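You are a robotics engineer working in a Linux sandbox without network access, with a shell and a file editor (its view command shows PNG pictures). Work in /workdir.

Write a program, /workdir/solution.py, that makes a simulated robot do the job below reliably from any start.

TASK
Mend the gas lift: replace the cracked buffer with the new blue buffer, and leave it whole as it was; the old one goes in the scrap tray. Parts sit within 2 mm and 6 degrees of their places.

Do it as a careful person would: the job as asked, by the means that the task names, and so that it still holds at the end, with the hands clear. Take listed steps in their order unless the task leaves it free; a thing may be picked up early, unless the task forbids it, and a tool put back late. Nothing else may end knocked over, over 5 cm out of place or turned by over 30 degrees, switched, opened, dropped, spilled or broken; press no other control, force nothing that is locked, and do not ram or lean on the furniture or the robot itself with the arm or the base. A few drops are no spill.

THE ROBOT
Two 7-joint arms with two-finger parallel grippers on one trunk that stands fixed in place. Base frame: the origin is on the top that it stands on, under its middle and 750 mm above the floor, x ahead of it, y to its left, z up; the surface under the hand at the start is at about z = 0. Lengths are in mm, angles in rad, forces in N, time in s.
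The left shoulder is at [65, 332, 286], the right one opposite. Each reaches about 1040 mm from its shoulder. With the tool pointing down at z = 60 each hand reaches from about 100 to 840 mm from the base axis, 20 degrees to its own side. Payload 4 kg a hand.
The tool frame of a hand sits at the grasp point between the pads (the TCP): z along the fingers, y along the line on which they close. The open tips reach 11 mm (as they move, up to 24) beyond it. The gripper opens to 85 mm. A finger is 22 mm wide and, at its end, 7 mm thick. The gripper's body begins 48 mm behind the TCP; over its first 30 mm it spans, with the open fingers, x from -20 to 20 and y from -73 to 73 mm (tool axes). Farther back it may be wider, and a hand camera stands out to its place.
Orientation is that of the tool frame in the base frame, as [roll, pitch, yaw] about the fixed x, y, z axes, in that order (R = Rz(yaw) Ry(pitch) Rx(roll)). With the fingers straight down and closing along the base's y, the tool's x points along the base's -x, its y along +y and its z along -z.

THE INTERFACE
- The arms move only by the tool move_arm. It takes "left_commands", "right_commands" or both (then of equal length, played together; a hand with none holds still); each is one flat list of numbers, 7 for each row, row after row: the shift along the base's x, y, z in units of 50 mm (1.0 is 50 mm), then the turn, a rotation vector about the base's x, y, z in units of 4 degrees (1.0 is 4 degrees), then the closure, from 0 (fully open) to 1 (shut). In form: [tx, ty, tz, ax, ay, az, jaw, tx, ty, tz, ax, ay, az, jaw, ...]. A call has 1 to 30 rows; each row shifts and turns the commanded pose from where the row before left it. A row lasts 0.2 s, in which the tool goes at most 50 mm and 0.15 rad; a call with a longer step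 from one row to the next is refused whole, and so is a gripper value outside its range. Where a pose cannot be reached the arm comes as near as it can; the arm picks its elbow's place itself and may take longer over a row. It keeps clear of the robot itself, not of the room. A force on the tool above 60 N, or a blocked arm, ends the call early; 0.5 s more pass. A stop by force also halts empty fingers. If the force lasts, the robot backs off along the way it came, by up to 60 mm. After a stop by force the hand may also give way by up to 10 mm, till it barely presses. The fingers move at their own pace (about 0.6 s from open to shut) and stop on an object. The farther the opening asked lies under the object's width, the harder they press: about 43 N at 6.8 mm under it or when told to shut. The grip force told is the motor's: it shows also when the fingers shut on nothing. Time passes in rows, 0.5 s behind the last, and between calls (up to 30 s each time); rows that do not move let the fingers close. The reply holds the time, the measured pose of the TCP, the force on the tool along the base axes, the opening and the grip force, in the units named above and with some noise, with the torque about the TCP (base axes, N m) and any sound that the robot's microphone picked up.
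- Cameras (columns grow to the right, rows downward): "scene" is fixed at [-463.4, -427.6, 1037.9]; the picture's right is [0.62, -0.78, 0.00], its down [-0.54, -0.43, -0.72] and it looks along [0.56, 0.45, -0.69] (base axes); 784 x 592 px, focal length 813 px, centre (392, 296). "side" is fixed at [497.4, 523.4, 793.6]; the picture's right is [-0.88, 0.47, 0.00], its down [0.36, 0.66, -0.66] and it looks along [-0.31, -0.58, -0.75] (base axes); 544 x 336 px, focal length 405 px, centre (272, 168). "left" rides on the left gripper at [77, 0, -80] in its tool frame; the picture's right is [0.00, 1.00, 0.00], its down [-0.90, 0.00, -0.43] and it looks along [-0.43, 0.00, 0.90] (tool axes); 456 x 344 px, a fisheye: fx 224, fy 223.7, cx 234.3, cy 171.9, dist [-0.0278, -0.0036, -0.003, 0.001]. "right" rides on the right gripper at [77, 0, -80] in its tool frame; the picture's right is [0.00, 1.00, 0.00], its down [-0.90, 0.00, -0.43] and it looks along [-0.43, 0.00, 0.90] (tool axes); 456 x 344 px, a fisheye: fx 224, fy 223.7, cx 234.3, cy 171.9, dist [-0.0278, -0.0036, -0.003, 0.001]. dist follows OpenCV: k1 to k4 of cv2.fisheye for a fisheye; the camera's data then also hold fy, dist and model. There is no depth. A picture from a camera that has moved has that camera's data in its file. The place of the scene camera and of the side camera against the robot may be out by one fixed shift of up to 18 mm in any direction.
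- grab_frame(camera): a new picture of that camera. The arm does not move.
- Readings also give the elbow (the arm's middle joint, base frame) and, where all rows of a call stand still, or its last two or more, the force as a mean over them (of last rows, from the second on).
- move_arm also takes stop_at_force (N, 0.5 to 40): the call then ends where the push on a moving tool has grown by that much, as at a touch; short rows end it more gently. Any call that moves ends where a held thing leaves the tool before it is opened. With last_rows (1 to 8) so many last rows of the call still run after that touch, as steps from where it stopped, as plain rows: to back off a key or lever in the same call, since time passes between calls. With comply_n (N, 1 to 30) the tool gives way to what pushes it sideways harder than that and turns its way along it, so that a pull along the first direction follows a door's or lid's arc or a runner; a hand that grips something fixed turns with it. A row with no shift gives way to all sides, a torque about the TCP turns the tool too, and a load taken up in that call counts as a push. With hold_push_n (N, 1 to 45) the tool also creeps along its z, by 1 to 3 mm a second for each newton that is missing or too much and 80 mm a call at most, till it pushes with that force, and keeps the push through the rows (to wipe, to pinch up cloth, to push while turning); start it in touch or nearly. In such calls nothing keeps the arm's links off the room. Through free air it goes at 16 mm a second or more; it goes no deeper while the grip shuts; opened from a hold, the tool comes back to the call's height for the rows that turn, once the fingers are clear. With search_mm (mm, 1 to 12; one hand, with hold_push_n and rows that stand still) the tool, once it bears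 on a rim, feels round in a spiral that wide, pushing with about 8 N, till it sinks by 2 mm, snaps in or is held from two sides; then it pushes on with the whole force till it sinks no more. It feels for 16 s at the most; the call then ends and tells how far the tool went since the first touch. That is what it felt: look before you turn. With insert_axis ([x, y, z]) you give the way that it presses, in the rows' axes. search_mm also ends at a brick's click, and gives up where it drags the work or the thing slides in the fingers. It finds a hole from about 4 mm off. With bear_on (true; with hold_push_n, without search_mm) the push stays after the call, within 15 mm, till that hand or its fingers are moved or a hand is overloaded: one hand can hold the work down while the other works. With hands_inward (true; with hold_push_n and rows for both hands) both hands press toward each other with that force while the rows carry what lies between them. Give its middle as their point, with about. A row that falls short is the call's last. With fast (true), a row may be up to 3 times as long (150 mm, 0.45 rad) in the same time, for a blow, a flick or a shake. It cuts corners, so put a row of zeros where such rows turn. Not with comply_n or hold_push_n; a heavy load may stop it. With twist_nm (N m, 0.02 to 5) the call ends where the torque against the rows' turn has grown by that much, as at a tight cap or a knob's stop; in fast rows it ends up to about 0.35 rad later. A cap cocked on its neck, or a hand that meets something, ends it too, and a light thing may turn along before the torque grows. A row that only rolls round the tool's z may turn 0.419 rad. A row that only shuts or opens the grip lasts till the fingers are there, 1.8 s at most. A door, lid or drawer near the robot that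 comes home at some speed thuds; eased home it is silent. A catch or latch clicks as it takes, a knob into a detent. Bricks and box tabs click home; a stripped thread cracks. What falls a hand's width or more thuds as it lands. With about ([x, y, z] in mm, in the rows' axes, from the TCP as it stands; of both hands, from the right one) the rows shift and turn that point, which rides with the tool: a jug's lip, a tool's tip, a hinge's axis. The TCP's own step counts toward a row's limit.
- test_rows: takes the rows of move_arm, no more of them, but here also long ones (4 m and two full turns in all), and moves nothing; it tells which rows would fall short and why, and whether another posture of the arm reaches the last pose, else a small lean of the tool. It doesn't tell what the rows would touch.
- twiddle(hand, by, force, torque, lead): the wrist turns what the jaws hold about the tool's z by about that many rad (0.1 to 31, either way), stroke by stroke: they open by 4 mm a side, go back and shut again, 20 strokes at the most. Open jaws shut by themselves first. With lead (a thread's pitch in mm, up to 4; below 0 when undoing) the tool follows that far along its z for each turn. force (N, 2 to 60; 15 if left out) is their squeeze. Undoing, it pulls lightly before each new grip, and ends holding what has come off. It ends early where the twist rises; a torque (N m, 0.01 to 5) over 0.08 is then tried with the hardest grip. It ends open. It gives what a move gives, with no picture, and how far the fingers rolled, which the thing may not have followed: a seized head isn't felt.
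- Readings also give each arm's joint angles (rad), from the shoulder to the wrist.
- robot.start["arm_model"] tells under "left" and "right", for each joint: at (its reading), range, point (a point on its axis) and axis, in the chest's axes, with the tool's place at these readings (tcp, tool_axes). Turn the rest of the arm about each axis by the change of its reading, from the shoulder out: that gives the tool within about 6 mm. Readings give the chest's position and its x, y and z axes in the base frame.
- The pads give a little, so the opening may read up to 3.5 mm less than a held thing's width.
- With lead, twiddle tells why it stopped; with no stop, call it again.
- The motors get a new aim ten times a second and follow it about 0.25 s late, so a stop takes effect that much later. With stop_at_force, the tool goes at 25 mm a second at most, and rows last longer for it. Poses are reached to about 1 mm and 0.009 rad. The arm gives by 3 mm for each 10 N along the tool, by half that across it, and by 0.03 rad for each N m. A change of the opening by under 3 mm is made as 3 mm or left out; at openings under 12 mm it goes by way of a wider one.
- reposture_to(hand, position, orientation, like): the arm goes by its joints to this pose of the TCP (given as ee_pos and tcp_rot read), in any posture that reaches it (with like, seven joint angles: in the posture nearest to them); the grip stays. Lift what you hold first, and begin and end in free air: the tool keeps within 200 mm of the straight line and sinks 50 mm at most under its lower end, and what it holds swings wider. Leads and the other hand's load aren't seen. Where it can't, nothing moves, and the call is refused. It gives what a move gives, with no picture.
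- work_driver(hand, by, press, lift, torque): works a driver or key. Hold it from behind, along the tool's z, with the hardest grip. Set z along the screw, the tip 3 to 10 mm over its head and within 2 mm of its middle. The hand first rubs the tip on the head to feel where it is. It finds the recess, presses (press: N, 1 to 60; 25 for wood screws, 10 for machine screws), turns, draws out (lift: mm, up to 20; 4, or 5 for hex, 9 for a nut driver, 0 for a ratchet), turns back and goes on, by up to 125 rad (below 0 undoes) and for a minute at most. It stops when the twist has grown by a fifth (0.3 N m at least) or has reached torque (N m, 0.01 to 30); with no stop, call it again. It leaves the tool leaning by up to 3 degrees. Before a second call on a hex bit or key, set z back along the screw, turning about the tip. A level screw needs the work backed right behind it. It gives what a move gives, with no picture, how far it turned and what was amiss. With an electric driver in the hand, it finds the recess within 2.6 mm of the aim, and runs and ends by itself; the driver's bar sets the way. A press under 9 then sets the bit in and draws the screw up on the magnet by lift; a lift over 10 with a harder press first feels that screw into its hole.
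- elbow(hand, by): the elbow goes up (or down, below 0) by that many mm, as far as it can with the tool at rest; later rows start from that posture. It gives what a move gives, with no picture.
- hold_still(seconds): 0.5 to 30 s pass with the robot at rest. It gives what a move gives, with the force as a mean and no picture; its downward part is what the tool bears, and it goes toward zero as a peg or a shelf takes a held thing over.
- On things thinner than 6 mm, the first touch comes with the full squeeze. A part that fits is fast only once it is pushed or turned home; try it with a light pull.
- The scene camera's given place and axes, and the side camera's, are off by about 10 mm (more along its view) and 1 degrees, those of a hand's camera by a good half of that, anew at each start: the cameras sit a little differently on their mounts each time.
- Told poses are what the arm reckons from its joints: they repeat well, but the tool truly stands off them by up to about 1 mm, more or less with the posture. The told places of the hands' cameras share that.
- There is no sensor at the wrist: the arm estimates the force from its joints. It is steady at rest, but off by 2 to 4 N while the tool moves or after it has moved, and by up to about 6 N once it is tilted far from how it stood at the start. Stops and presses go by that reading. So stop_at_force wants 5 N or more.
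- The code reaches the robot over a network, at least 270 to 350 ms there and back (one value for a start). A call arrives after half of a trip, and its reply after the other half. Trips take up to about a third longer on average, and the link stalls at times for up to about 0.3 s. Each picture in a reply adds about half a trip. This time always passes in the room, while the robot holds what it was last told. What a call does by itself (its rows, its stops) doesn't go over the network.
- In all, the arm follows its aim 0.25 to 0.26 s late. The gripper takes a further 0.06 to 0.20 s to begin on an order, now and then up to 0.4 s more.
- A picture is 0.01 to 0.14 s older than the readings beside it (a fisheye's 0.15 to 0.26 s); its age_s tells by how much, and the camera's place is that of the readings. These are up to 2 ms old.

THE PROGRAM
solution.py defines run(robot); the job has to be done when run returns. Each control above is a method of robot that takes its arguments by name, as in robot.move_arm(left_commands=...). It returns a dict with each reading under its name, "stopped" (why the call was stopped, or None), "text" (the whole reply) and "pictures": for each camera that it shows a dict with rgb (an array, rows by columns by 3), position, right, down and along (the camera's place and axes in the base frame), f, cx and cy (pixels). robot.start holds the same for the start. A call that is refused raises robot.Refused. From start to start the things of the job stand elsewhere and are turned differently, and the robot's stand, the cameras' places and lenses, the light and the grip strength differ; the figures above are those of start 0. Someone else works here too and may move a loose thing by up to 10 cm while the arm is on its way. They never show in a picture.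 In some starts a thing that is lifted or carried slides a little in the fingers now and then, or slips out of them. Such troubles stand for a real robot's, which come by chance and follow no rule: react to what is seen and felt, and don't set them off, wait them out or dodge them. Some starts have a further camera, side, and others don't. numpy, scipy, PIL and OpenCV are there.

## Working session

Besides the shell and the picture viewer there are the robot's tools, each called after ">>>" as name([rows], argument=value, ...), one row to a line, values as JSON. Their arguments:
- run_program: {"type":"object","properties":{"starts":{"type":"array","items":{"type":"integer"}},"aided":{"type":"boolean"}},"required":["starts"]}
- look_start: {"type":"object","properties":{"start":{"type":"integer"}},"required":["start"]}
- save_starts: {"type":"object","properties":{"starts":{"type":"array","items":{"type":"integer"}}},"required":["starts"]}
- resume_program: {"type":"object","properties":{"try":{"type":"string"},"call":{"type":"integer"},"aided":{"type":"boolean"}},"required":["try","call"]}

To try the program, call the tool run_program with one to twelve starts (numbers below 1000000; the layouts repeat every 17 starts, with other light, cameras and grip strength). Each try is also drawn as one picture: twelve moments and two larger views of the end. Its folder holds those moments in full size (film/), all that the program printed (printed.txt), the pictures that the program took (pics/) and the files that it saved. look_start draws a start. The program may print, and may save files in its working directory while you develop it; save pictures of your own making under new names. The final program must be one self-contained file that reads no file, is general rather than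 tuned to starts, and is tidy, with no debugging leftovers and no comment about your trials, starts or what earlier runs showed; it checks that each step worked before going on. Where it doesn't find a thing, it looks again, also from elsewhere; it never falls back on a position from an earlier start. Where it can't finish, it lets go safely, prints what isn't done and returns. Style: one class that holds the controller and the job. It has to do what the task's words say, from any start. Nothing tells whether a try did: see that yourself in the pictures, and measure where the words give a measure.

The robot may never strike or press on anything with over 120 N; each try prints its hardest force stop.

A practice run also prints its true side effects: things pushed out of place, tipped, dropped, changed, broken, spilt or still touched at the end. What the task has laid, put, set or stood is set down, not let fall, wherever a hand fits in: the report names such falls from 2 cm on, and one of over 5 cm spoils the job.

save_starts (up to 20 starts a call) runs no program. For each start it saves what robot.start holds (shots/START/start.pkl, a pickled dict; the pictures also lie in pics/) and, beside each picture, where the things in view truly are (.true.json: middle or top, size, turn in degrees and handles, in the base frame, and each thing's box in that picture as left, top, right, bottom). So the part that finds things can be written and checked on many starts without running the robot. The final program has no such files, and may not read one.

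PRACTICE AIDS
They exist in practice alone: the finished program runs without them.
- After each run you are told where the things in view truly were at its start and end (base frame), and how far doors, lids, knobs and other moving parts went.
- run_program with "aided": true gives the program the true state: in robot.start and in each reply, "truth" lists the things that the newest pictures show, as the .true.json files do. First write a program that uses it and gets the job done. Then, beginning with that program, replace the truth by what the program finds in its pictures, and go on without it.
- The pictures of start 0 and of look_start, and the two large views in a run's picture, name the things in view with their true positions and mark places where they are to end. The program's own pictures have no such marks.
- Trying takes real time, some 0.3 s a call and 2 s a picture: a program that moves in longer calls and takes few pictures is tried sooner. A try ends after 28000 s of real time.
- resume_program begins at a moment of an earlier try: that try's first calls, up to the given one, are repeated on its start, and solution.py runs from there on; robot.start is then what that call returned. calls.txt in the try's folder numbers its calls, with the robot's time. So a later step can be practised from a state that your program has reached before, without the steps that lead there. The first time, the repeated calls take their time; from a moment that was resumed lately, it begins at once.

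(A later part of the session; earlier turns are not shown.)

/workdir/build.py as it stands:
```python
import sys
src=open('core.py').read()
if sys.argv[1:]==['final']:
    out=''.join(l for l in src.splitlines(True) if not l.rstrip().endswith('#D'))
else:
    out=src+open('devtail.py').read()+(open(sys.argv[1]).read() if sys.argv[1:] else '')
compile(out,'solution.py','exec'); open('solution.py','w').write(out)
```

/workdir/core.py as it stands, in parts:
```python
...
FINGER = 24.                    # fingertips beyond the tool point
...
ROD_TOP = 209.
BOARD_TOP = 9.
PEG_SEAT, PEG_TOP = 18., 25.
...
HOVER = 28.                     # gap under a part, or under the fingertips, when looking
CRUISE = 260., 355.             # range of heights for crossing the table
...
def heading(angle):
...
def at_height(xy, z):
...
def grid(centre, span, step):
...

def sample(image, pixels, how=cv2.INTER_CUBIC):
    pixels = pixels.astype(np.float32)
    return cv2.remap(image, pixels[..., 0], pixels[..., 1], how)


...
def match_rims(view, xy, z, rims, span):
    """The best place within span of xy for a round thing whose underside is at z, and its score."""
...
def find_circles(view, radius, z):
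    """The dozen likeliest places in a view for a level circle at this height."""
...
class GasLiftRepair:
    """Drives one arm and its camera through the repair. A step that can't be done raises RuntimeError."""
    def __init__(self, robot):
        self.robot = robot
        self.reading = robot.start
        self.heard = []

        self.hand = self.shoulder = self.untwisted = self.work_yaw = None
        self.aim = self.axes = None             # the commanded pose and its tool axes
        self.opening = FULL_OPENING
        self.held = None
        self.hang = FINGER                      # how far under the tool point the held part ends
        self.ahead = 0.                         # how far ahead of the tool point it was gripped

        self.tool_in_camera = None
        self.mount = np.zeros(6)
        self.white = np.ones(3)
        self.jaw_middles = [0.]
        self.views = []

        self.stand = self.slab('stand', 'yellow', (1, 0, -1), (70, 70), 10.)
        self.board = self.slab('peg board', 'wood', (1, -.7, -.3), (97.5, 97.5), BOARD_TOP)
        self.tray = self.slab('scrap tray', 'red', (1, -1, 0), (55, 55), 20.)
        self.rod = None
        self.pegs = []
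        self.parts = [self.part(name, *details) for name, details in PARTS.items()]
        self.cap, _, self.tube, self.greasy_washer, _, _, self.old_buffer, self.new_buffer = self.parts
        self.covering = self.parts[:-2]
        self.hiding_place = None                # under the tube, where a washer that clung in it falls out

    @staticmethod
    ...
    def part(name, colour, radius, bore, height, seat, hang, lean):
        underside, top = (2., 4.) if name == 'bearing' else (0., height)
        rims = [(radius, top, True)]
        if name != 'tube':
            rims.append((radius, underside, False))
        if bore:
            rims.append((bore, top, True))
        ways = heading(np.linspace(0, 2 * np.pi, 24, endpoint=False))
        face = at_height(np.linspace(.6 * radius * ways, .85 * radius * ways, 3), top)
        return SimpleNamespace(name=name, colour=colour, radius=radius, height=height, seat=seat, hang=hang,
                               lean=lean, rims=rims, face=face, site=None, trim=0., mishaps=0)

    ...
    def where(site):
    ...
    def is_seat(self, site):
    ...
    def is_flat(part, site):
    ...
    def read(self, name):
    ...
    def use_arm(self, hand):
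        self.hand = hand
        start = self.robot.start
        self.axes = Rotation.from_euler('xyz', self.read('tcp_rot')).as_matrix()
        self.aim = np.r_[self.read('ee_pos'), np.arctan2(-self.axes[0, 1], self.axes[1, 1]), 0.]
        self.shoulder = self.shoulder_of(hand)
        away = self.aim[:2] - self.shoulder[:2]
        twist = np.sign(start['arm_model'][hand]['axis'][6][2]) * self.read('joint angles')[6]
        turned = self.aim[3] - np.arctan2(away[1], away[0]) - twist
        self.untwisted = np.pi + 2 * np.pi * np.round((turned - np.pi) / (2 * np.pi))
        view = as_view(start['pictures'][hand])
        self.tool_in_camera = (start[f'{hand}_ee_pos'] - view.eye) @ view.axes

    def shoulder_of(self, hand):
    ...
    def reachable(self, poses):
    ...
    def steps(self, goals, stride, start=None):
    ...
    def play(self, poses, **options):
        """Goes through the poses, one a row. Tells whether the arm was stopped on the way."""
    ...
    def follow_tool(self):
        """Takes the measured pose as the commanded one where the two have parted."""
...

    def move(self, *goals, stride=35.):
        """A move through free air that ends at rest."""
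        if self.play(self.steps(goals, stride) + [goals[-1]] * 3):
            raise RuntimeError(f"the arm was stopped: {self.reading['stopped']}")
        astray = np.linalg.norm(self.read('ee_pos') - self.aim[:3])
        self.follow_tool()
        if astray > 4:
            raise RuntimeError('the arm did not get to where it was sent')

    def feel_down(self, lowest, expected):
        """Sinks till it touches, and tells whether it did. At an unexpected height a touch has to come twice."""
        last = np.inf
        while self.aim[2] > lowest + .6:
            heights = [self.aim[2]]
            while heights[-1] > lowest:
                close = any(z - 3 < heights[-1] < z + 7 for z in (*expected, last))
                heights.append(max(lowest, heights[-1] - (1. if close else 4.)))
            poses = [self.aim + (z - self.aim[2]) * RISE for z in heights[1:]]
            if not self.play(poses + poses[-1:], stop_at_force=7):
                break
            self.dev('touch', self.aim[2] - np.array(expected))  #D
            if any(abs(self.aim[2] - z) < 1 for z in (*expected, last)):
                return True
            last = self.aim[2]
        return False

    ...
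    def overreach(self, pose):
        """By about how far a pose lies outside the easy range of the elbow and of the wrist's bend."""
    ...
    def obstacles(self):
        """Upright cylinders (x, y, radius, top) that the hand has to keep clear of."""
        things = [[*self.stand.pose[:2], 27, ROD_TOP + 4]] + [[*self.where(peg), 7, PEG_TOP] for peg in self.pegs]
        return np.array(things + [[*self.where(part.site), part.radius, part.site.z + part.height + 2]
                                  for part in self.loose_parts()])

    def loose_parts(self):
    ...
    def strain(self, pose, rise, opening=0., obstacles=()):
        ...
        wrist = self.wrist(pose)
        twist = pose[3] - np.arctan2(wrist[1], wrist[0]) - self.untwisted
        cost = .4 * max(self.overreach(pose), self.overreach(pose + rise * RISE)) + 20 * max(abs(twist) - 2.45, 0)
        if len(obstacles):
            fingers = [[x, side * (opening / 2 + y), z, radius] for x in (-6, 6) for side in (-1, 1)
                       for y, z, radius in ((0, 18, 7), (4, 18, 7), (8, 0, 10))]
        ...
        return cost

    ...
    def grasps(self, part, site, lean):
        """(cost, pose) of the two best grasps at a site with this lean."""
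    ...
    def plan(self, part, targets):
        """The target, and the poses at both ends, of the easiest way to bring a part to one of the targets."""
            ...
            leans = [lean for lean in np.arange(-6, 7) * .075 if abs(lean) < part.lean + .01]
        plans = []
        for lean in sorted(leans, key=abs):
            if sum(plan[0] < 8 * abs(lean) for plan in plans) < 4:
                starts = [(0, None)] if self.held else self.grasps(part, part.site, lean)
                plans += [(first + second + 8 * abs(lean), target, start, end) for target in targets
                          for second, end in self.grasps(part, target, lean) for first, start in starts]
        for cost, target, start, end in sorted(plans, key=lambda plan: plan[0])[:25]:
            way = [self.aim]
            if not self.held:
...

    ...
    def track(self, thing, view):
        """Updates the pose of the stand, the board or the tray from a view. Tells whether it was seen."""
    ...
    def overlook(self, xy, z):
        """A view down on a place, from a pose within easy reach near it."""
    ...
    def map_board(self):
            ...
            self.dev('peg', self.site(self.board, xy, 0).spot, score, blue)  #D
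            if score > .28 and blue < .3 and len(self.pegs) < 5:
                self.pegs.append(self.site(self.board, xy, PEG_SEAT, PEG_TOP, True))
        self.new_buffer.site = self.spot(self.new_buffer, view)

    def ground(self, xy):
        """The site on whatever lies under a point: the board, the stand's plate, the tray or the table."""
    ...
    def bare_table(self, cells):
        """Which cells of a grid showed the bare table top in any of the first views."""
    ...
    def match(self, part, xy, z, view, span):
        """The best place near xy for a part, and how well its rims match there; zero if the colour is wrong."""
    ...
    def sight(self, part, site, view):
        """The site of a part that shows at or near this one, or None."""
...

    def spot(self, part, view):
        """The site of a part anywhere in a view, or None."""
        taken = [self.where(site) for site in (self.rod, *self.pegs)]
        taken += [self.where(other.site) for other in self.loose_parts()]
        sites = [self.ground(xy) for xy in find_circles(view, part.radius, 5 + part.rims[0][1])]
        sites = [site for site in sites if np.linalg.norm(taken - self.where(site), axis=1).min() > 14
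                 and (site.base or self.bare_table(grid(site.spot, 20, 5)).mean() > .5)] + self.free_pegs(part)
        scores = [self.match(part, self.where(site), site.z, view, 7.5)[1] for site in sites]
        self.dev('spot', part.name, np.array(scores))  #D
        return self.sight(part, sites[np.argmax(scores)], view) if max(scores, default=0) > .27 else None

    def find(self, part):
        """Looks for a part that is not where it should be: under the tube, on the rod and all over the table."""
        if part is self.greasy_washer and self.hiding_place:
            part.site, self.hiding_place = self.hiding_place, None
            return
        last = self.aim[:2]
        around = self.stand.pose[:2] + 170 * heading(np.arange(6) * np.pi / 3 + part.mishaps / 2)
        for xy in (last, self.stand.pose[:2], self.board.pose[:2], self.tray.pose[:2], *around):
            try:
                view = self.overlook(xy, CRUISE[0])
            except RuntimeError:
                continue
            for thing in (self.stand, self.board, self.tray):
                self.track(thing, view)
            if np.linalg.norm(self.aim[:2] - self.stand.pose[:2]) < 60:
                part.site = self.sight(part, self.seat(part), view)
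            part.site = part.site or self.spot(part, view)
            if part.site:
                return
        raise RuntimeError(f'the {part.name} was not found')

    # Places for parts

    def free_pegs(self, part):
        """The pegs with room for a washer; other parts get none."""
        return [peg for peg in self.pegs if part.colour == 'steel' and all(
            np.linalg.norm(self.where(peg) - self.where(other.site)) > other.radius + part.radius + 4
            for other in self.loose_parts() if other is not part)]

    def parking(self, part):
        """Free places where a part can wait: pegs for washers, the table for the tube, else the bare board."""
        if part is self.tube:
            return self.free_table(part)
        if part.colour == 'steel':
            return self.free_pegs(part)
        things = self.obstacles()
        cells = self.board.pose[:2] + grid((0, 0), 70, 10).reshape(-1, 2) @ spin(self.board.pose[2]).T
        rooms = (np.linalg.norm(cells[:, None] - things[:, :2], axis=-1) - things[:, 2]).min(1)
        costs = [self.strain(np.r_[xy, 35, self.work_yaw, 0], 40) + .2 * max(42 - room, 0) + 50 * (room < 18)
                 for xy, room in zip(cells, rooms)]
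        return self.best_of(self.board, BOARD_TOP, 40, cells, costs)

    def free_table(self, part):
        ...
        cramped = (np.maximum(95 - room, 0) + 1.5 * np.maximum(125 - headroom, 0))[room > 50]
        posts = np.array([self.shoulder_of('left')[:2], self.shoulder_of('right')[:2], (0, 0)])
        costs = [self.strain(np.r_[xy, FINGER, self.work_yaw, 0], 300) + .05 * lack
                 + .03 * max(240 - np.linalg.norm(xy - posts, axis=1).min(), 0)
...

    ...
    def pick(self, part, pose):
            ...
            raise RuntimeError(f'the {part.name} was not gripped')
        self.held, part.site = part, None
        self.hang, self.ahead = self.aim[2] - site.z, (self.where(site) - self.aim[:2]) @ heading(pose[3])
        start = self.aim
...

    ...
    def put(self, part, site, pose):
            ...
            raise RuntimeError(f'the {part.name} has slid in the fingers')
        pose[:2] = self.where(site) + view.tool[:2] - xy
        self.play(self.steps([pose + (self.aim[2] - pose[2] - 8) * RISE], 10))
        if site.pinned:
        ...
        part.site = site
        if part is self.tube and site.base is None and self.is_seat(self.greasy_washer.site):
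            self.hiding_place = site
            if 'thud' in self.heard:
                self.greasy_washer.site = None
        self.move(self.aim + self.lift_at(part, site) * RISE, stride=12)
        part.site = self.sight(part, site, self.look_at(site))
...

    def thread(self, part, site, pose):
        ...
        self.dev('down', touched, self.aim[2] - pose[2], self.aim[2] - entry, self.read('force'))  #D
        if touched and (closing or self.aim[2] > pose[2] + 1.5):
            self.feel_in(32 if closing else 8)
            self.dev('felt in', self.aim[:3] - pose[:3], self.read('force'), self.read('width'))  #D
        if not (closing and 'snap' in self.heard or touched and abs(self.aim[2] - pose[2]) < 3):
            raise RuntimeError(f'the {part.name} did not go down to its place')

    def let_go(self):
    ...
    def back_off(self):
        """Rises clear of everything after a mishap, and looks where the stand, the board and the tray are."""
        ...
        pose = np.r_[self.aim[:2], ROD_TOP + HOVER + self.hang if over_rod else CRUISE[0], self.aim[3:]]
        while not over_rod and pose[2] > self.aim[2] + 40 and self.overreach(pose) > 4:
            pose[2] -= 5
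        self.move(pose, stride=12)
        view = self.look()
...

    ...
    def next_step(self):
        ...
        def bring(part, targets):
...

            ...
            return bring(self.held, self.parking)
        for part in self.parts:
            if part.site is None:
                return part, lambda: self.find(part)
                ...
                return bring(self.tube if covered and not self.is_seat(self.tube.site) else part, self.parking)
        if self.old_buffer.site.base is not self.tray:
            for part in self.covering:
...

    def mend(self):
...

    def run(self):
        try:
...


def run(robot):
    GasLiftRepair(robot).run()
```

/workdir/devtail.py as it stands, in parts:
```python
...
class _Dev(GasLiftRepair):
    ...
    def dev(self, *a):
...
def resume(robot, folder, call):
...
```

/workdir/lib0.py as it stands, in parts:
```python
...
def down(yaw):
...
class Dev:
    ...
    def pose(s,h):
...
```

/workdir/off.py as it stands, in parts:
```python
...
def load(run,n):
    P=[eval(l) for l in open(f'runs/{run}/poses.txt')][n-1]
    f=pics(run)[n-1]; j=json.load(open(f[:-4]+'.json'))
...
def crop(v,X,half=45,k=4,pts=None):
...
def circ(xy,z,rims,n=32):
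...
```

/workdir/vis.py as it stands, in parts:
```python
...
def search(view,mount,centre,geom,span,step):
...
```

```bash
cd /workdir; for s in 0 5 10 1 4; do echo "== $s"; sed -n '/STEP tube/,$p' runs/027_start$s/log.txt | grep -v "plan\|sites" | cut -c1-130; done; grep "track peg" runs/027_start1/log.txt
```

```text
== 0
117 c68 p14 STEP tube
122 c72 p15 track stand [-0.09 -0.08 -0.00] 0.84
122 c72 p15 sight tube seat [0.60 -0.20] 0.64 1.00
138 c76 p15 grip tube 48.40 25.40 [2.2, 1.2, 0.4] [0.46 -0.13 0.10]
141 c77 p15 lifted [0.8, -1.2, -6.1] [0.36 -0.43 0.00]
149 c81 p16 track peg board [0.85 0.23 -0.00] 0.87
149 c81 p16 in hand tube 0.32 0.31 0.42 1.00 48.40
154 c83 p16 touch [0.70]
159 c86 p17 track peg board [0.22 0.05 -0.00] 0.87
159 c86 p17 sight tube 9.00 [0.75 -0.75] 0.58 1.00
162 c90 p18 track peg board [-0.34 0.00 -0.00] 0.86
162 c90 p18 sight tube 9.00 [0.20 0.20] 0.58 1.00
170 c93 p18 grip tube 48.40 25.20 [1.5, -0.7, -0.1] [0.63 -0.36 0.60]
172 c94 p18 lifted [4.1, -0.2, -4.7] [0.43 -0.16 -0.10]
181 c98 p19 in hand tube -0.78 -0.03 0.39 1.00 48.40
187 c100 p19 touch [0.10]
191 c103 p20 sight tube 0.00 [0.55 1.15] 0.50 1.00
198 c106 p21 track peg board [-0.60 0.03 0.00] 0.89
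198 c106 p21 sight upper washer 18.00 [0.95 -1.50] 0.33 1.00
== 5
128 c70 p14 STEP tube
136 c74 p15 track stand [-0.10 -0.37 -0.00] 0.85
136 c74 p15 sight tube seat [0.00 0.40] 0.61 1.00
152 c78 p15 grip tube 49.10 49.20 [-0.6, 0.1, -0.6] [0.10 0.15 -0.40]
154 c79 p15 lifted [-0.7, -1.0, -4.5] [-0.50 0.05 -0.50]
163 c83 p16 track peg board [0.03 0.29 -0.00] 0.70
163 c83 p16 in hand tube 0.63 0.69 0.30 1.00 49.10
169 c85 p16 touch [0.30]
174 c88 p17 track peg board [-0.05 0.09 0.00] 0.76
174 c88 p17 sight tube 9.00 [-0.55 -0.35] 0.56 1.00
177 c92 p18 track peg board [0.04 0.00 -0.00] 0.77
177 c92 p18 sight tube 9.00 [-0.35 0.00] 0.55 1.00
186 c95 p18 grip tube 49.10 49.40 [-1.3, -0.8, -2.1] [-0.32 0.06 -0.10]
189 c96 p18 lifted [-0.6, 0.8, -3.4] [-0.02 0.56 -0.50]
194 c100 p19 in hand tube 0.82 0.73 0.34 1.00 49.10
201 c102 p19 touch [-0.30]
206 c105 p20 sight tube 0.00 [0.00 -1.10] 0.48 1.00
210 c108 p21 track peg board [0.57 0.36 0.00] 0.67
210 c108 p21 sight upper washer 18.00 [-0.40 -1.15] 0.32 1.00
== 10
125 c69 p14 STEP tube
131 c73 p15 track stand [-0.40 -0.43 -0.00] 0.85
131 c73 p15 sight tube seat [-0.20 0.00] 0.63 1.00
147 c77 p15 grip tube 49.60 28.10 [-0.5, 1.3, 0.1] [-0.53 0.25 -0.40]
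149 c78 p15 lifted [-0.2, 0.4, -3.7] [0.07 0.05 -0.20]
158 c82 p16 track peg board [-0.44 0.30 -0.00] 0.88
158 c82 p16 in hand tube 1.45 0.40 0.35 1.00 49.60
164 c84 p16 touch [0.20]
169 c87 p17 track peg board [-0.08 -0.26 -0.00] 0.88
169 c87 p17 sight tube 9.00 [-0.75 0.00] 0.56 1.00
172 c91 p18 track peg board [0.20 -0.11 0.00] 0.88
172 c91 p18 sight tube 9.00 [0.55 0.00] 0.57 1.00
181 c94 p18 grip tube 49.60 25.50 [0.0, 0.8, 0.6] [-0.24 0.02 -0.30]
183 c95 p18 lifted [-0.4, 1.2, -4.1] [-0.54 -0.18 0.50]
191 c99 p19 in hand tube 0.55 -0.20 0.37 1.00 49.60
197 c101 p19 touch [-0.20]
202 c104 p20 sight tube 0.00 [-0.40 0.40] 0.47 1.00
209 c107 p21 track peg board [0.01 0.11 -0.00] 0.91
209 c107 p21 sight upper washer 18.00 [0.20 -0.75] 0.31 1.00
== 1
120 c70 p14 STEP tube
126 c74 p15 track stand [0.05 0.20 0.00] 0.85
126 c74 p15 sight tube seat [0.35 0.00] 0.68 1.00
141 c78 p15 grip tube 48.40 29.20 [-1.2, 1.0, 0.4] [0.05 0.06 0.50]
144 c79 p15 lifted [-0.6, 1.2, -4.5] [-0.25 0.26 -1.20]
153 c83 p16 track peg board [-0.23 -0.85 0.00] 0.75
153 c83 p16 in hand tube 0.20 0.00 0.41 1.00 48.40
158 c85 p16 touch [1.00]
160 c86 p16 touch [0.80]
163 c87 p16 TEXT heard: thud
165 c89 p17 track peg board [0.11 0.26 0.00] 0.88
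165 c89 p17 sight tube 9.00 [1.10 0.00] 0.62 1.00
168 c93 p18 track peg board [0.11 0.05 0.00] 0.89
168 c93 p18 sight tube 9.00 [0.20 -0.20] 0.63 1.00
176 c96 p18 grip tube 48.40 21.50 [-0.6, 0.7, 1.2] [-0.08 -0.08 0.20]
179 c97 p18 lifted [-1.1, 1.2, -4.2] [-0.68 0.12 0.50]
187 c101 p19 in hand tube 0.35 0.20 0.36 1.00 48.40
192 c103 p19 touch [0.20]
197 c106 p20 sight tube 0.00 [-0.20 -0.55] 0.54 1.00
204 c109 p21 track peg board [0.19 0.22 -0.00] 0.82
204 c109 p21 sight upper washer 18.00 [0.40 -0.20] 0.36 1.00
== 4
117 c68 p14 STEP tube
123 c72 p15 track stand [-0.26 -0.19 0.00] 0.85
123 c72 p15 sight tube seat [0.00 0.20] 0.62 1.00
139 c76 p15 grip tube 48.80 26.60 [0.5, 0.5, -0.1] [0.26 0.25 0.60]
141 c77 p15 lifted [1.1, 0.2, -3.6] [0.36 0.25 0.40]
149 c81 p16 track peg board [0.01 -0.00 0.00] 0.80
149 c81 p16 in hand tube -1.43 1.05 0.36 1.00 48.40
155 c83 p16 touch [1.30]
156 c84 p16 touch [1.30]
159 c85 p16 TEXT heard: thud
161 c87 p17 track peg board [-0.02 0.33 -0.00] 0.81
161 c87 p17 sight tube 9.00 [0.75 1.85] 0.60 1.00
164 c91 p18 track peg board [0.11 0.10 0.00] 0.81
164 c91 p18 sight tube 9.00 [0.15 0.55] 0.61 1.00
173 c94 p18 grip tube 48.40 24.80 [1.0, 0.5, 1.0] [0.10 -0.74 0.00]
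176 c95 p18 lifted [0.2, -0.1, -4.0] [0.10 -0.14 -0.10]
177 c96 p18 TEXT stopped in row 5 (right hand): the held thing left the tool; the commanded pose is now the measured one
49 c34 p8 track peg board [-0.46 1.12 0.00] 1.00
75 c48 p10 track peg board [0.78 0.19 0.00] 0.64
86 c53 p11 track peg board [0.05 -4.80 0.02] 0.65
109 c65 p13 track peg board [-0.82 0.11 -0.00] 0.82
120 c70 p14 track peg board [-0.10 0.02 0.00] 0.92
153 c83 p16 track peg board [-0.23 -0.85 0.00] 0.75
165 c89 p17 track peg board [0.11 0.26 0.00] 0.88
168 c93 p18 track peg board [0.11 0.05 0.00] 0.89
204 c109 p21 track peg board [0.19 0.22 -0.00] 0.82
```

```bash
cd /workdir; cat > v/a.py <<'E'
import sys; sys.path.insert(0,'/workdir')
from off import *
ims=[]
for run in ('027_start4','027_start15','027_start0'):
    v=load(run,16); print(v.held,v.aim,v.hang)
    z=v.tool[2]-v.hang
    a=crop(v,np.r_[v.tool[:2],z+60],half=75,k=3,pts=circ(v.tool[:2],z,[(25,0,0),(25,127,0)],48))
    ims.append(a)
cv2.imwrite('v/a.png',np.hstack(ims))
E
python3 v/a.py
```

```text
tube [ 437.94 -311.03  180.      1.2     0.  ] 127.0
tube [ 292.17 -200.74  180.9    -0.3     0.  ] 127.0
tube [312.15 -81.92 180.    -0.3    0.  ] 127.0
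```

View /workdir/v/a.png

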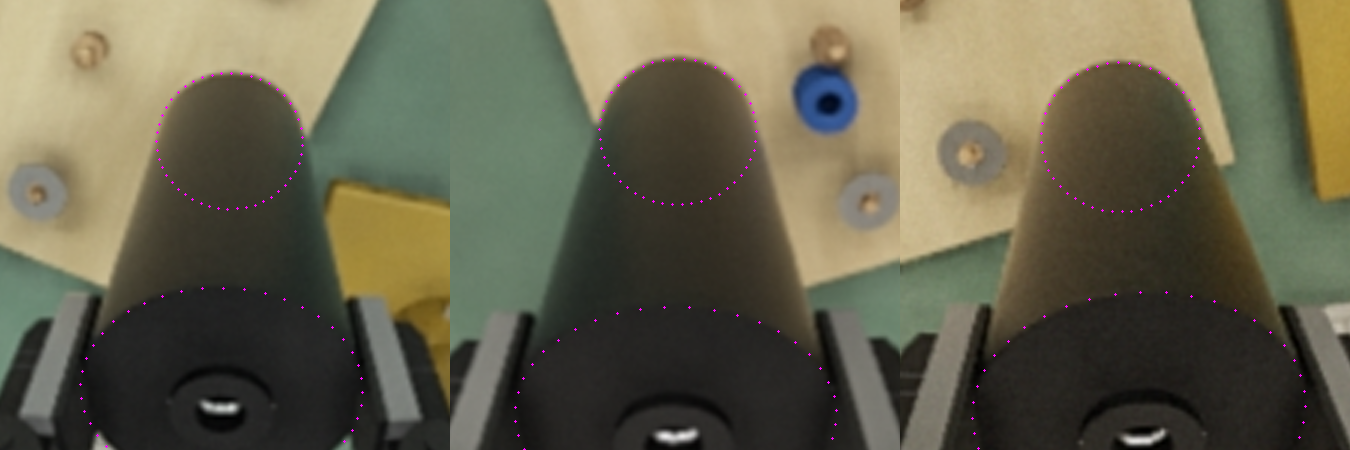

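```bash
cd /workdir; cat > v/a.py <<'E'
import sys,re,glob; sys.path.insert(0,'/workdir')
from off import *
j=GasLiftRepair(SimpleNamespace(start={}))
E0=[];E1=[]
for run in sorted(glob.glob('runs/02[67]_start*')):
    L=open(run+'/log.txt').read().split('\n'); r=run[5:]
    for i,l in enumerate(L):
        m=re.search(r'p(\d+) in hand tube (\S+) (\S+)',l)
        if not m: continue
        nxt=[x for x in L[i+1:i+9] if 'sight tube' in x and 'seat' not in x]
        if not nxt: continue
        off=np.array(re.search(r'\[(.*?)\]',nxt[0]).group(1).split(),float)
        v=load(r,int(m.group(1))); z=v.tool[2]-v.hang
        top,s=match_rims(v,v.tool[:2],z,j.tube.rims,9)
        foot,s2=match_rims(v,top,z,[(25,0,False)],6)
        print(r,off,foot-top,'%.2f'%s2,off-(foot-top)); E0.append(off);E1.append(off-(foot-top))
print(np.sqrt((np.array(E0)**2).sum(1).mean()),np.sqrt((np.array(E1)**2).sum(1).mean()))
E
sed -i 's/P=\[eval(l) for l in open/P=[eval(l,{"np":np}) for l in open/' off.py; python3 v/a.py
```

```text
026_start0 [-0.75  0.35] [-0.95 -0.35] 0.63 [0.2 0.7]
026_start0 [ 3.   -0.95] [ 3.  -1.5] 0.64 [0.   0.55]
026_start1 [ 1.15 -1.9 ] [-0.55 -1.35] 0.63 [ 1.7  -0.55]
026_start1 [-0.55  0.55] [-0.95  0.4 ] 0.68 [0.4  0.15]
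026_start1 [-2.8  1.5] [-2.65 -0.2 ] 0.61 [-0.15  1.7 ]
026_start10 [-0.2   0.55] [-0.55  0.  ] 0.62 [0.35 0.55]
026_start10 [ 0.55 -0.2 ] [-0.35 -0.75] 0.65 [0.9  0.55]
026_start12 [-1.15 -0.55] [ 0.4 -0.4] 0.70 [-1.55 -0.15]
026_start12 [-0.35 -1.7 ] [-0.9 -0.2] 0.69 [ 0.55 -1.5 ]
026_start13 [-1.3 -0.2] [-0.2   0.95] 0.66 [-1.1  -1.15]
026_start13 [-0.55 -0.2 ] [0.35 1.1 ] 0.61 [-0.9 -1.3]
026_start15 [ 0.55 -0.75] [0.  0.6] 0.65 [ 0.55 -1.35]
026_start15 [1.15 0.  ] [0.   0.55] 0.67 [ 1.15 -0.55]
026_start16 [1.7  1.15] [0.2 0.2] 0.65 [1.5  0.95]
026_start2 [ 0.55 -0.2 ] [-0.4   0.75] 0.65 [ 0.95 -0.95]
026_start2 [1.3  2.05] [-0.6  1.9] 0.67 [1.9  0.15]
026_start3 [0.4 0.2] [0.   0.15] 0.68 [0.4  0.05]
026_start3 [-0.35  0.4 ] [-0.55  0.2 ] 0.70 [0.2 0.2]
026_start4 [0.75 1.1 ] [-0.2  0. ] 0.70 [0.95 1.1 ]
026_start4 [0.55 0.  ] [-0.2 -0.4] 0.68 [0.75 0.4 ]
026_start5 [-0.4  0. ] [-0.95 -0.2 ] 0.63 [0.55 0.2 ]
026_start5 [-0.4 -0.2] [-1.7  0. ] 0.69 [ 1.3 -0.2]
026_start8 [-0.75  0.2 ] [-1.3   0.55] 0.65 [ 0.55 -0.35]
026_start8 [-2.05  0.  ] [-1.5  0.4] 0.66 [-0.55 -0.4 ]
027_start0 [ 0.75 -0.75] [-0.75 -0.2 ] 0.69 [ 1.5  -0.55]
027_start0 [0.55 1.15] [-0.75  0.  ] 0.62 [1.3  1.15]
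027_start1 [1.1 0. ] [ 0.75 -0.95] 0.67 [0.35 0.95]
027_start1 [-0.2  -0.55] [-1.5  -0.75] 0.65 [1.3 0.2]
027_start10 [-0.75  0.  ] [-1.15  0.05] 0.69 [ 0.4  -0.05]
027_start10 [-0.4  0.4] [-1.3  0.6] 0.62 [ 0.9 -0.2]
027_start12 [ 0.   -0.95] [ 0.55 -1.15] 0.71 [-0.55  0.2 ]
027_start12 [-0.55 -0.9 ] [ 0.2  -0.95] 0.68 [-0.75  0.05]
027_start15 [ 2.25 -0.2 ] [0.55 0.55] 0.72 [ 1.7  -0.75]
027_start15 [0.2  0.75] [-0.95  0.75] 0.66 [1.15 0.  ]
027_start3 [0.2  0.55] [-0.75  0.95] 0.72 [ 0.95 -0.4 ]
027_start3 [-1.3  0.2] [-1.7  -0.15] 0.69 [0.4  0.35]
027_start4 [0.75 1.85] [-0.2   0.55] 0.74 [0.95 1.3 ]
027_start5 [-0.55 -0.35] [-1.55 -0.4 ] 0.70 [1.   0.05]
027_start5 [ 0.  -1.1] [-2.05 -0.95] 0.61 [ 2.05 -0.15]
1.382723065882347 1.2529452481540415
```

```bash
cd /workdir; grep -v "spot\|track tray" runs/026_start0/log.txt | sed -n '/^434 /,/^516 /p' | cut -c1-140; echo; grep "top washer" runs/026_start0/log.txt | cut -c1-140; echo;  sed -n '/^206 /,/^264 /p' runs/026_start10/log.txt | cut -c1-170
```

```text
434 p65 track stand [1.11 -1.89 -0.00] 0.93
434 p65 track peg board [0.73 -0.46 0.00] 0.88
434 p65 MISHAP the upper washer was not found 54.80 [430.24 195.24 260.00 -0.30 0.00]
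439 p67 track stand [-0.08 -0.05 -0.00] 0.93
439 p67 track peg board [-0.09 -0.00 -0.00] 0.88
442 p68 track stand [-0.08 -0.20 -0.00] 0.93
442 p68 track peg board [-0.10 -0.62 0.00] 0.87
448 p69 track stand [0.45 2.18 0.00] 0.91
448 p69 track peg board [-0.10 0.79 -0.00] 1.00
448 p69 sight upper washer seat [-3.05 0.95] 0.21 0.24
453 p70 track stand [0.38 3.62 0.00] 0.93
453 p70 track peg board [-0.70 0.87 0.00] 1.00
459 p71 track stand [1.78 -7.11 -0.00] 0.80
459 p71 track peg board [0.50 -2.32 -0.00] 1.00
465 p72 track stand [-0.00 2.14 0.00] 0.85
465 p72 track peg board [-0.03 0.43 0.00] 0.88
465 p72 sight upper washer 9.00 [-1.70 4.50] 0.36 1.00
465 p72 plan upper washer 4.13 [320.94 -154.56 33.97 -0.93 -0.15] [243.28 -83.31 39.67 -0.30 -0.15]
473 p73 track peg board [-0.38 1.58 0.00] 0.93
473 p73 sight upper washer 9.00 [-2.65 3.75] 0.27 1.00
478 p73 touch [-0.97]
481 p73 grip upper washer 25.20 16.50 [-1.7, -3.2, 2.3] [-0.04 0.26 -0.17]
483 p73 lifted [1.1, -0.9, -1.8] [0.26 -0.44 0.10]
488 p74 track peg board [0.31 0.23 -0.00] 0.81
488 p74 in hand upper washer 1.68 1.52 0.25 1.00 25.20
495 p74 touch [-8.50 -1.50]
497 p74 touch [-9.90 -2.90]
498 p74 down False -5.00 -12.00 [0.4, 0.3, 4.4]
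498 p74 MISHAP the upper washer did not go down to its place 25.20 [248.44 -83.03 37.00 -0.30 -0.15]
504 p76 track stand [-1.16 3.12 -0.00] 0.91
504 p76 track peg board [-0.43 -0.00 -0.00] 1.00
504 p76 plan upper washer 1.20 None [242.81 -81.50 39.67 -0.30 -0.15]
508 p77 track peg board [0.97 0.07 0.00] 0.81
508 p77 in hand upper washer -0.88 0.30 0.30 0.93 25.20
514 p77 touch [-9.60 -2.60]
516 p77 down False -5.00 -12.00 [1.5, -2.4, 5.0]

84 p11 plan top washer 0.00 [308.41 57.56 216.50 -0.30 0.00] [313.83 -140.62 38.50 -0.30 0.00]
89 p12 sight top washer seat [0.20 0.00] 0.57 1.00
97 p12 grip top washer 25.20 30.90 [-0.3, -1.6, 1.2] [-0.37 0.55 0.20]
106 p13 in hand top washer 0.83 -0.16 0.35 0.99 25.20
116 p14 sight top washer 18.00 [0.00 0.20] 0.37 1.00

206 p20 sight tube 0.00 [0.55 -0.20] 0.53 1.00
206 p20 plan upper washer 1.20 [341.06 -5.87 24.97 0.00 0.15] [357.23 -229.93 39.67 0.00 0.15]
213 p21 sight upper washer 0.00 [0.00 0.00] 0.35 1.00
222 p21 grip upper washer 25.20 19.70 [0.8, -0.8, 5.5] [0.84 -0.93 0.23]
225 p21 lifted [-0.3, 0.0, -1.5] [-0.36 -0.33 0.53]
233 p22 track peg board [0.22 0.35 -0.00] 0.86
233 p22 in hand upper washer -2.80 -0.95 0.30 0.78 24.80
239 p22 touch [-3.27 3.73]
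241 p22 touch [-3.27 3.73]
241 p22 down True 3.73 -3.27 [0.3, -0.2, 0.0]
258 p22 TEXT the left tool went since the first touch: [0.7, 0.0, -0.4]
258 p22 felt in [1.24 -0.70 3.13] [1.8, 0.2, 7.3] 25.20
258 p22 MISHAP the upper washer did not go down to its place 25.20 [354.40 -230.30 43.10 0.00 0.15]
264 p23 MISHAP the arm did not get to where it was sent 25.20 [352.00 -228.70 253.80 0.00 0.15]
```

```bash
cd /workdir
python3 - <<'E'
s=open('core.py').read()
def rep(a,b,n=1):
    global s
    assert s.count(a)==n,(s.count(a),a)
    s=s.replace(a,b)
def between(a,b,new):
    global s
    i=s.index(a); k=s.index(b,i); s=s[:i]+new+s[k:]

rep('''def sample(image''','''def in_line(view, point, z):
    """Where the line of sight through a point meets a height."""
    return (view.eye + (point - view.eye) * (z - view.eye[2]) / (point[2] - view.eye[2]))[:2]


def sample(image''')
rep("self.hand = self.shoulder = self.untwisted = self.work_yaw = None","self.hand = self.shoulder = self.other_shoulder = self.untwisted = self.work_yaw = None")
rep("        self.pegs = []\n","        self.pegs, self.pins = [], []           # pegs take washers; pins are only in the way\n")
rep("        self.hiding_place = None                # under the tube, where a washer that clung in it falls out\n","")
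rep("face=face, site=None, trim=0., mishaps=0)","face=face, site=None, leads=[], trim=0., mishaps=0)")
rep("        self.shoulder = self.shoulder_of(hand)\n","        self.shoulder = self.shoulder_of(hand)\n        self.other_shoulder = self.shoulder_of('left' if hand == 'right' else 'right')\n")
between('    def move(self','    def feel_down','''    def move(self, *goals, stride=35.):
        """A move through free air that ends at rest. It is made up for once if it ends astray."""
        for way in (goals, goals[-1:]):
            if self.play(self.steps(way, stride) + [goals[-1]] * 3):
                raise RuntimeError(f"the arm was stopped: {self.reading['stopped']}")
            astray = np.linalg.norm(self.read('ee_pos') - self.aim[:3])
            self.follow_tool()
            if astray < 4:
                return
            self.dev('ASTRAY', self.aim - goals[-1])  #D
        raise RuntimeError('the arm did not get to where it was sent')

''')
rep('''        things = [[*self.stand.pose[:2], 27, ROD_TOP + 4]] + [[*self.where(peg), 7, PEG_TOP] for peg in self.pegs]
''','''        things = [[*self.stand.pose[:2], 27, ROD_TOP + 4]]
        things += [[*self.where(peg), 7, PEG_TOP] for peg in self.pegs + self.pins]
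''')
rep('''20 * max(abs(twist) - 2.45, 0)
''','''20 * max(abs(twist) - 2.45, 0)
        cost += .15 * max(205 - np.linalg.norm((wrist + self.shoulder - self.other_shoulder)[:2]), 0)
''')
between("        plans = []\n        for lean in sorted(leans","            way = [self.aim]","""        plans = []
        for lean in leans:
            starts = [(0, None)] * 2 if self.held else self.grasps(part, part.site, lean)
            plans += [(first + second + 8 * abs(lean), target, start, end) for target in targets
                      for (first, start), (second, end) in zip(starts, self.grasps(part, target, lean))]
        for cost, target, start, end in sorted(plans, key=lambda plan: plan[0])[:40]:
""")
rep('''            if score > .28 and blue < .3 and len(self.pegs) < 5:
                self.pegs.append(self.site(self.board, xy, PEG_SEAT, PEG_TOP, True))
''','''            if score > .14 and blue < .3:
                kind = self.pegs if score > .28 and len(self.pegs) < 5 else self.pins
                kind.append(self.site(self.board, xy, PEG_SEAT, PEG_TOP, True))
''')
between("    def spot(self","    # Places for parts",'''    def spot(self, part, view):
        """The site of a part anywhere in a view, or None."""
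        known = [(self.rod, 0., 10.), *((peg, 0., 7.) for peg in self.pegs)]
        known += [(other.site, other.height, other.radius) for other in self.loose_parts()]

        def is_new(site):
            apart = [np.linalg.norm(in_line(view, at_height(self.where(other), other.z + height), site.z + part.height)
                                    - self.where(site)) - radius for other, height, radius in known]
            return min(apart) > 7 and (site.base or self.bare_table(grid(site.spot, 20, 5)).mean() > .5)

        sites = [self.ground(xy) for xy in find_circles(view, part.radius, 5 + part.rims[0][1])]
        sites = [*filter(is_new, sites), *(self.free_pegs(part) if part.colour == 'steel' else ())]
        scores = [self.match(part, self.where(site), site.z, view, 7.5)[1] for site in sites]
        self.dev('spot', part.name, np.array(scores))  #D
        return self.sight(part, sites[np.argmax(scores)], view) if max(scores, default=0) > .27 else None

    def find(self, part):
        """Looks for a part whose place is not known: first where it is likely, then all over the table."""
        for site in part.leads:
            view = self.overlook(self.where(site), max(site.top, site.z + part.height) + FINGER + HOVER)
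            if site.base:
                self.track(site.base, view)
            part.site = self.sight(part, site, view)
            if part.site:
                return
        around = self.stand.pose[:2] + 170 * heading(np.arange(6) * np.pi / 3 + part.mishaps / 2)
        for xy in (self.aim[:2], self.stand.pose[:2], self.board.pose[:2], self.tray.pose[:2], *around):
            try:
                view = self.overlook(xy, CRUISE[0])
            except RuntimeError:
                continue
            for thing in (self.stand, self.board, self.tray):
                self.track(thing, view)
            part.site = self.spot(part, view)
            if part.site:
                return
        raise RuntimeError(f'the {part.name} was not found')

''')
between("    def free_pegs(self","        things = self.obstacles()\n        cells = self.board",'''    def free_pegs(self, part):
        """The pegs with room for a part round them."""
        return [peg for peg in self.pegs if all(
            np.linalg.norm(self.where(peg) - self.where(other.site)) > other.radius + part.radius + 6
            for other in self.loose_parts() if other is not part)]

    def parking(self, part):
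        """Free places where a part can wait: pegs for washers, the table for the tube, else the bare board.

        The greasy washer may cling inside the tube and drop when that is set down. So the tube is first stood
        over a peg, which catches the washer.
        """
        if part is self.tube:
            pegs = self.free_pegs(part) if self.is_seat(self.greasy_washer.site) else []
            return [self.site(self.board, self.where(peg), BOARD_TOP, PEG_TOP) for peg in pegs] or self.free_table(part)
        if part.colour == 'steel':
            return self.free_pegs(part)
''')
rep('''        posts = np.array([self.shoulder_of('left')[:2], self.shoulder_of('right')[:2], (0, 0)])
''','''        posts = np.array([self.shoulder[:2], self.other_shoulder[:2], (0, 0)])
''')
rep("        self.held, part.site = part, None\n","        self.held, part.site, part.leads = part, None, [site]\n")
rep('''        pose[:2] = self.where(site) + view.tool[:2] - xy
''','''        if part is self.tube and not site.pinned:
            foot = match_rims(view, xy, view.tool[2] - self.hang, [(part.radius - .7, 0, False)], 6)[0]
            self.dev('foot', foot - xy)  #D
            xy = foot
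        pose[:2] = self.where(site) + view.tool[:2] - xy
        part.leads = [site]
''')
rep('''        if part is self.tube and site.base is None and self.is_seat(self.greasy_washer.site):
            self.hiding_place = site
            if 'thud' in self.heard:
                self.greasy_washer.site = None
''','''        washer = self.greasy_washer
        if part is self.tube and not site.pinned and self.is_seat(washer.site):
            covered = [peg for peg in self.pegs if np.linalg.norm(self.where(peg) - self.where(site)) < 10]
            washer.site, washer.leads = None, [*covered, washer.site, site]
''')
rep('''        if not (closing and 'snap' in self.heard or touched and abs(self.aim[2] - pose[2]) < 3):
            raise''','''        slack = 3 if self.is_seat(site) else 4.5
        if not (closing and 'snap' in self.heard or touched and -3 < self.aim[2] - pose[2] < slack):
            raise''')
rep("        if touched and (closing or self.aim[2] > pose[2] + 1.5):","        if touched and (closing or self.aim[2] > pose[2] + (1.5 if self.is_seat(site) else 4.5)):")
between("        for part in self.parts:\n            if part.site is None:","        if self.old_buffer.site.base","""        if self.tube.site and self.tube.site.base is self.board:
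            return bring(self.tube, self.free_table)
        for part in self.parts:
            if part.site is None:
                return part, lambda: self.find(part)
        for part in self.parts:
            if self.is_flat(part, part.site):
                return bring(part, self.parking)
""")
between("    def run(self):","def run(robot)",'''    def give_up(self):
        """Sets down what is held, wherever the hand is, and rises clear."""
        try:
            if self.held:
                self.feel_down(self.hang - 5, [self.hang])
                self.let_go()
            self.back_off()
        except (RuntimeError, self.robot.Refused) as trouble:
            print(f'The hand may not be clear: {trouble}.')

    def left_to_do(self):
        jobs = ['put the cracked buffer in the scrap tray'] * (
            self.old_buffer.site is None or self.old_buffer.site.base is not self.tray)
        jobs += [f'fit the {part.name}' for part in (self.new_buffer, *self.covering[::-1])
                 if not self.is_seat(part.site)]
        return ', '.join(jobs or ['press the cap home'])

    def run(self):
        try:
            self.mend()
            print('The gas lift is mended.')
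        except (RuntimeError, self.robot.Refused) as trouble:
            if self.rod:
                self.give_up()
            print(f'Stopped because {trouble}. Not done: {self.left_to_do()}.')


''')
rep('''        while not over_rod and pose[2] > self.aim[2] + 40 and self.overreach(pose) > 4:
            pose[2] -= 5
''','''        while not over_rod and pose[2] > self.aim[2] + 40 and not self.reachable([pose]):
            pose[2] -= 30
''')
open('core.py','w').write(s)
E
python3 build.py; awk 'length>120' core.py | grep -v '#D$'
```

```text
(no output)
```

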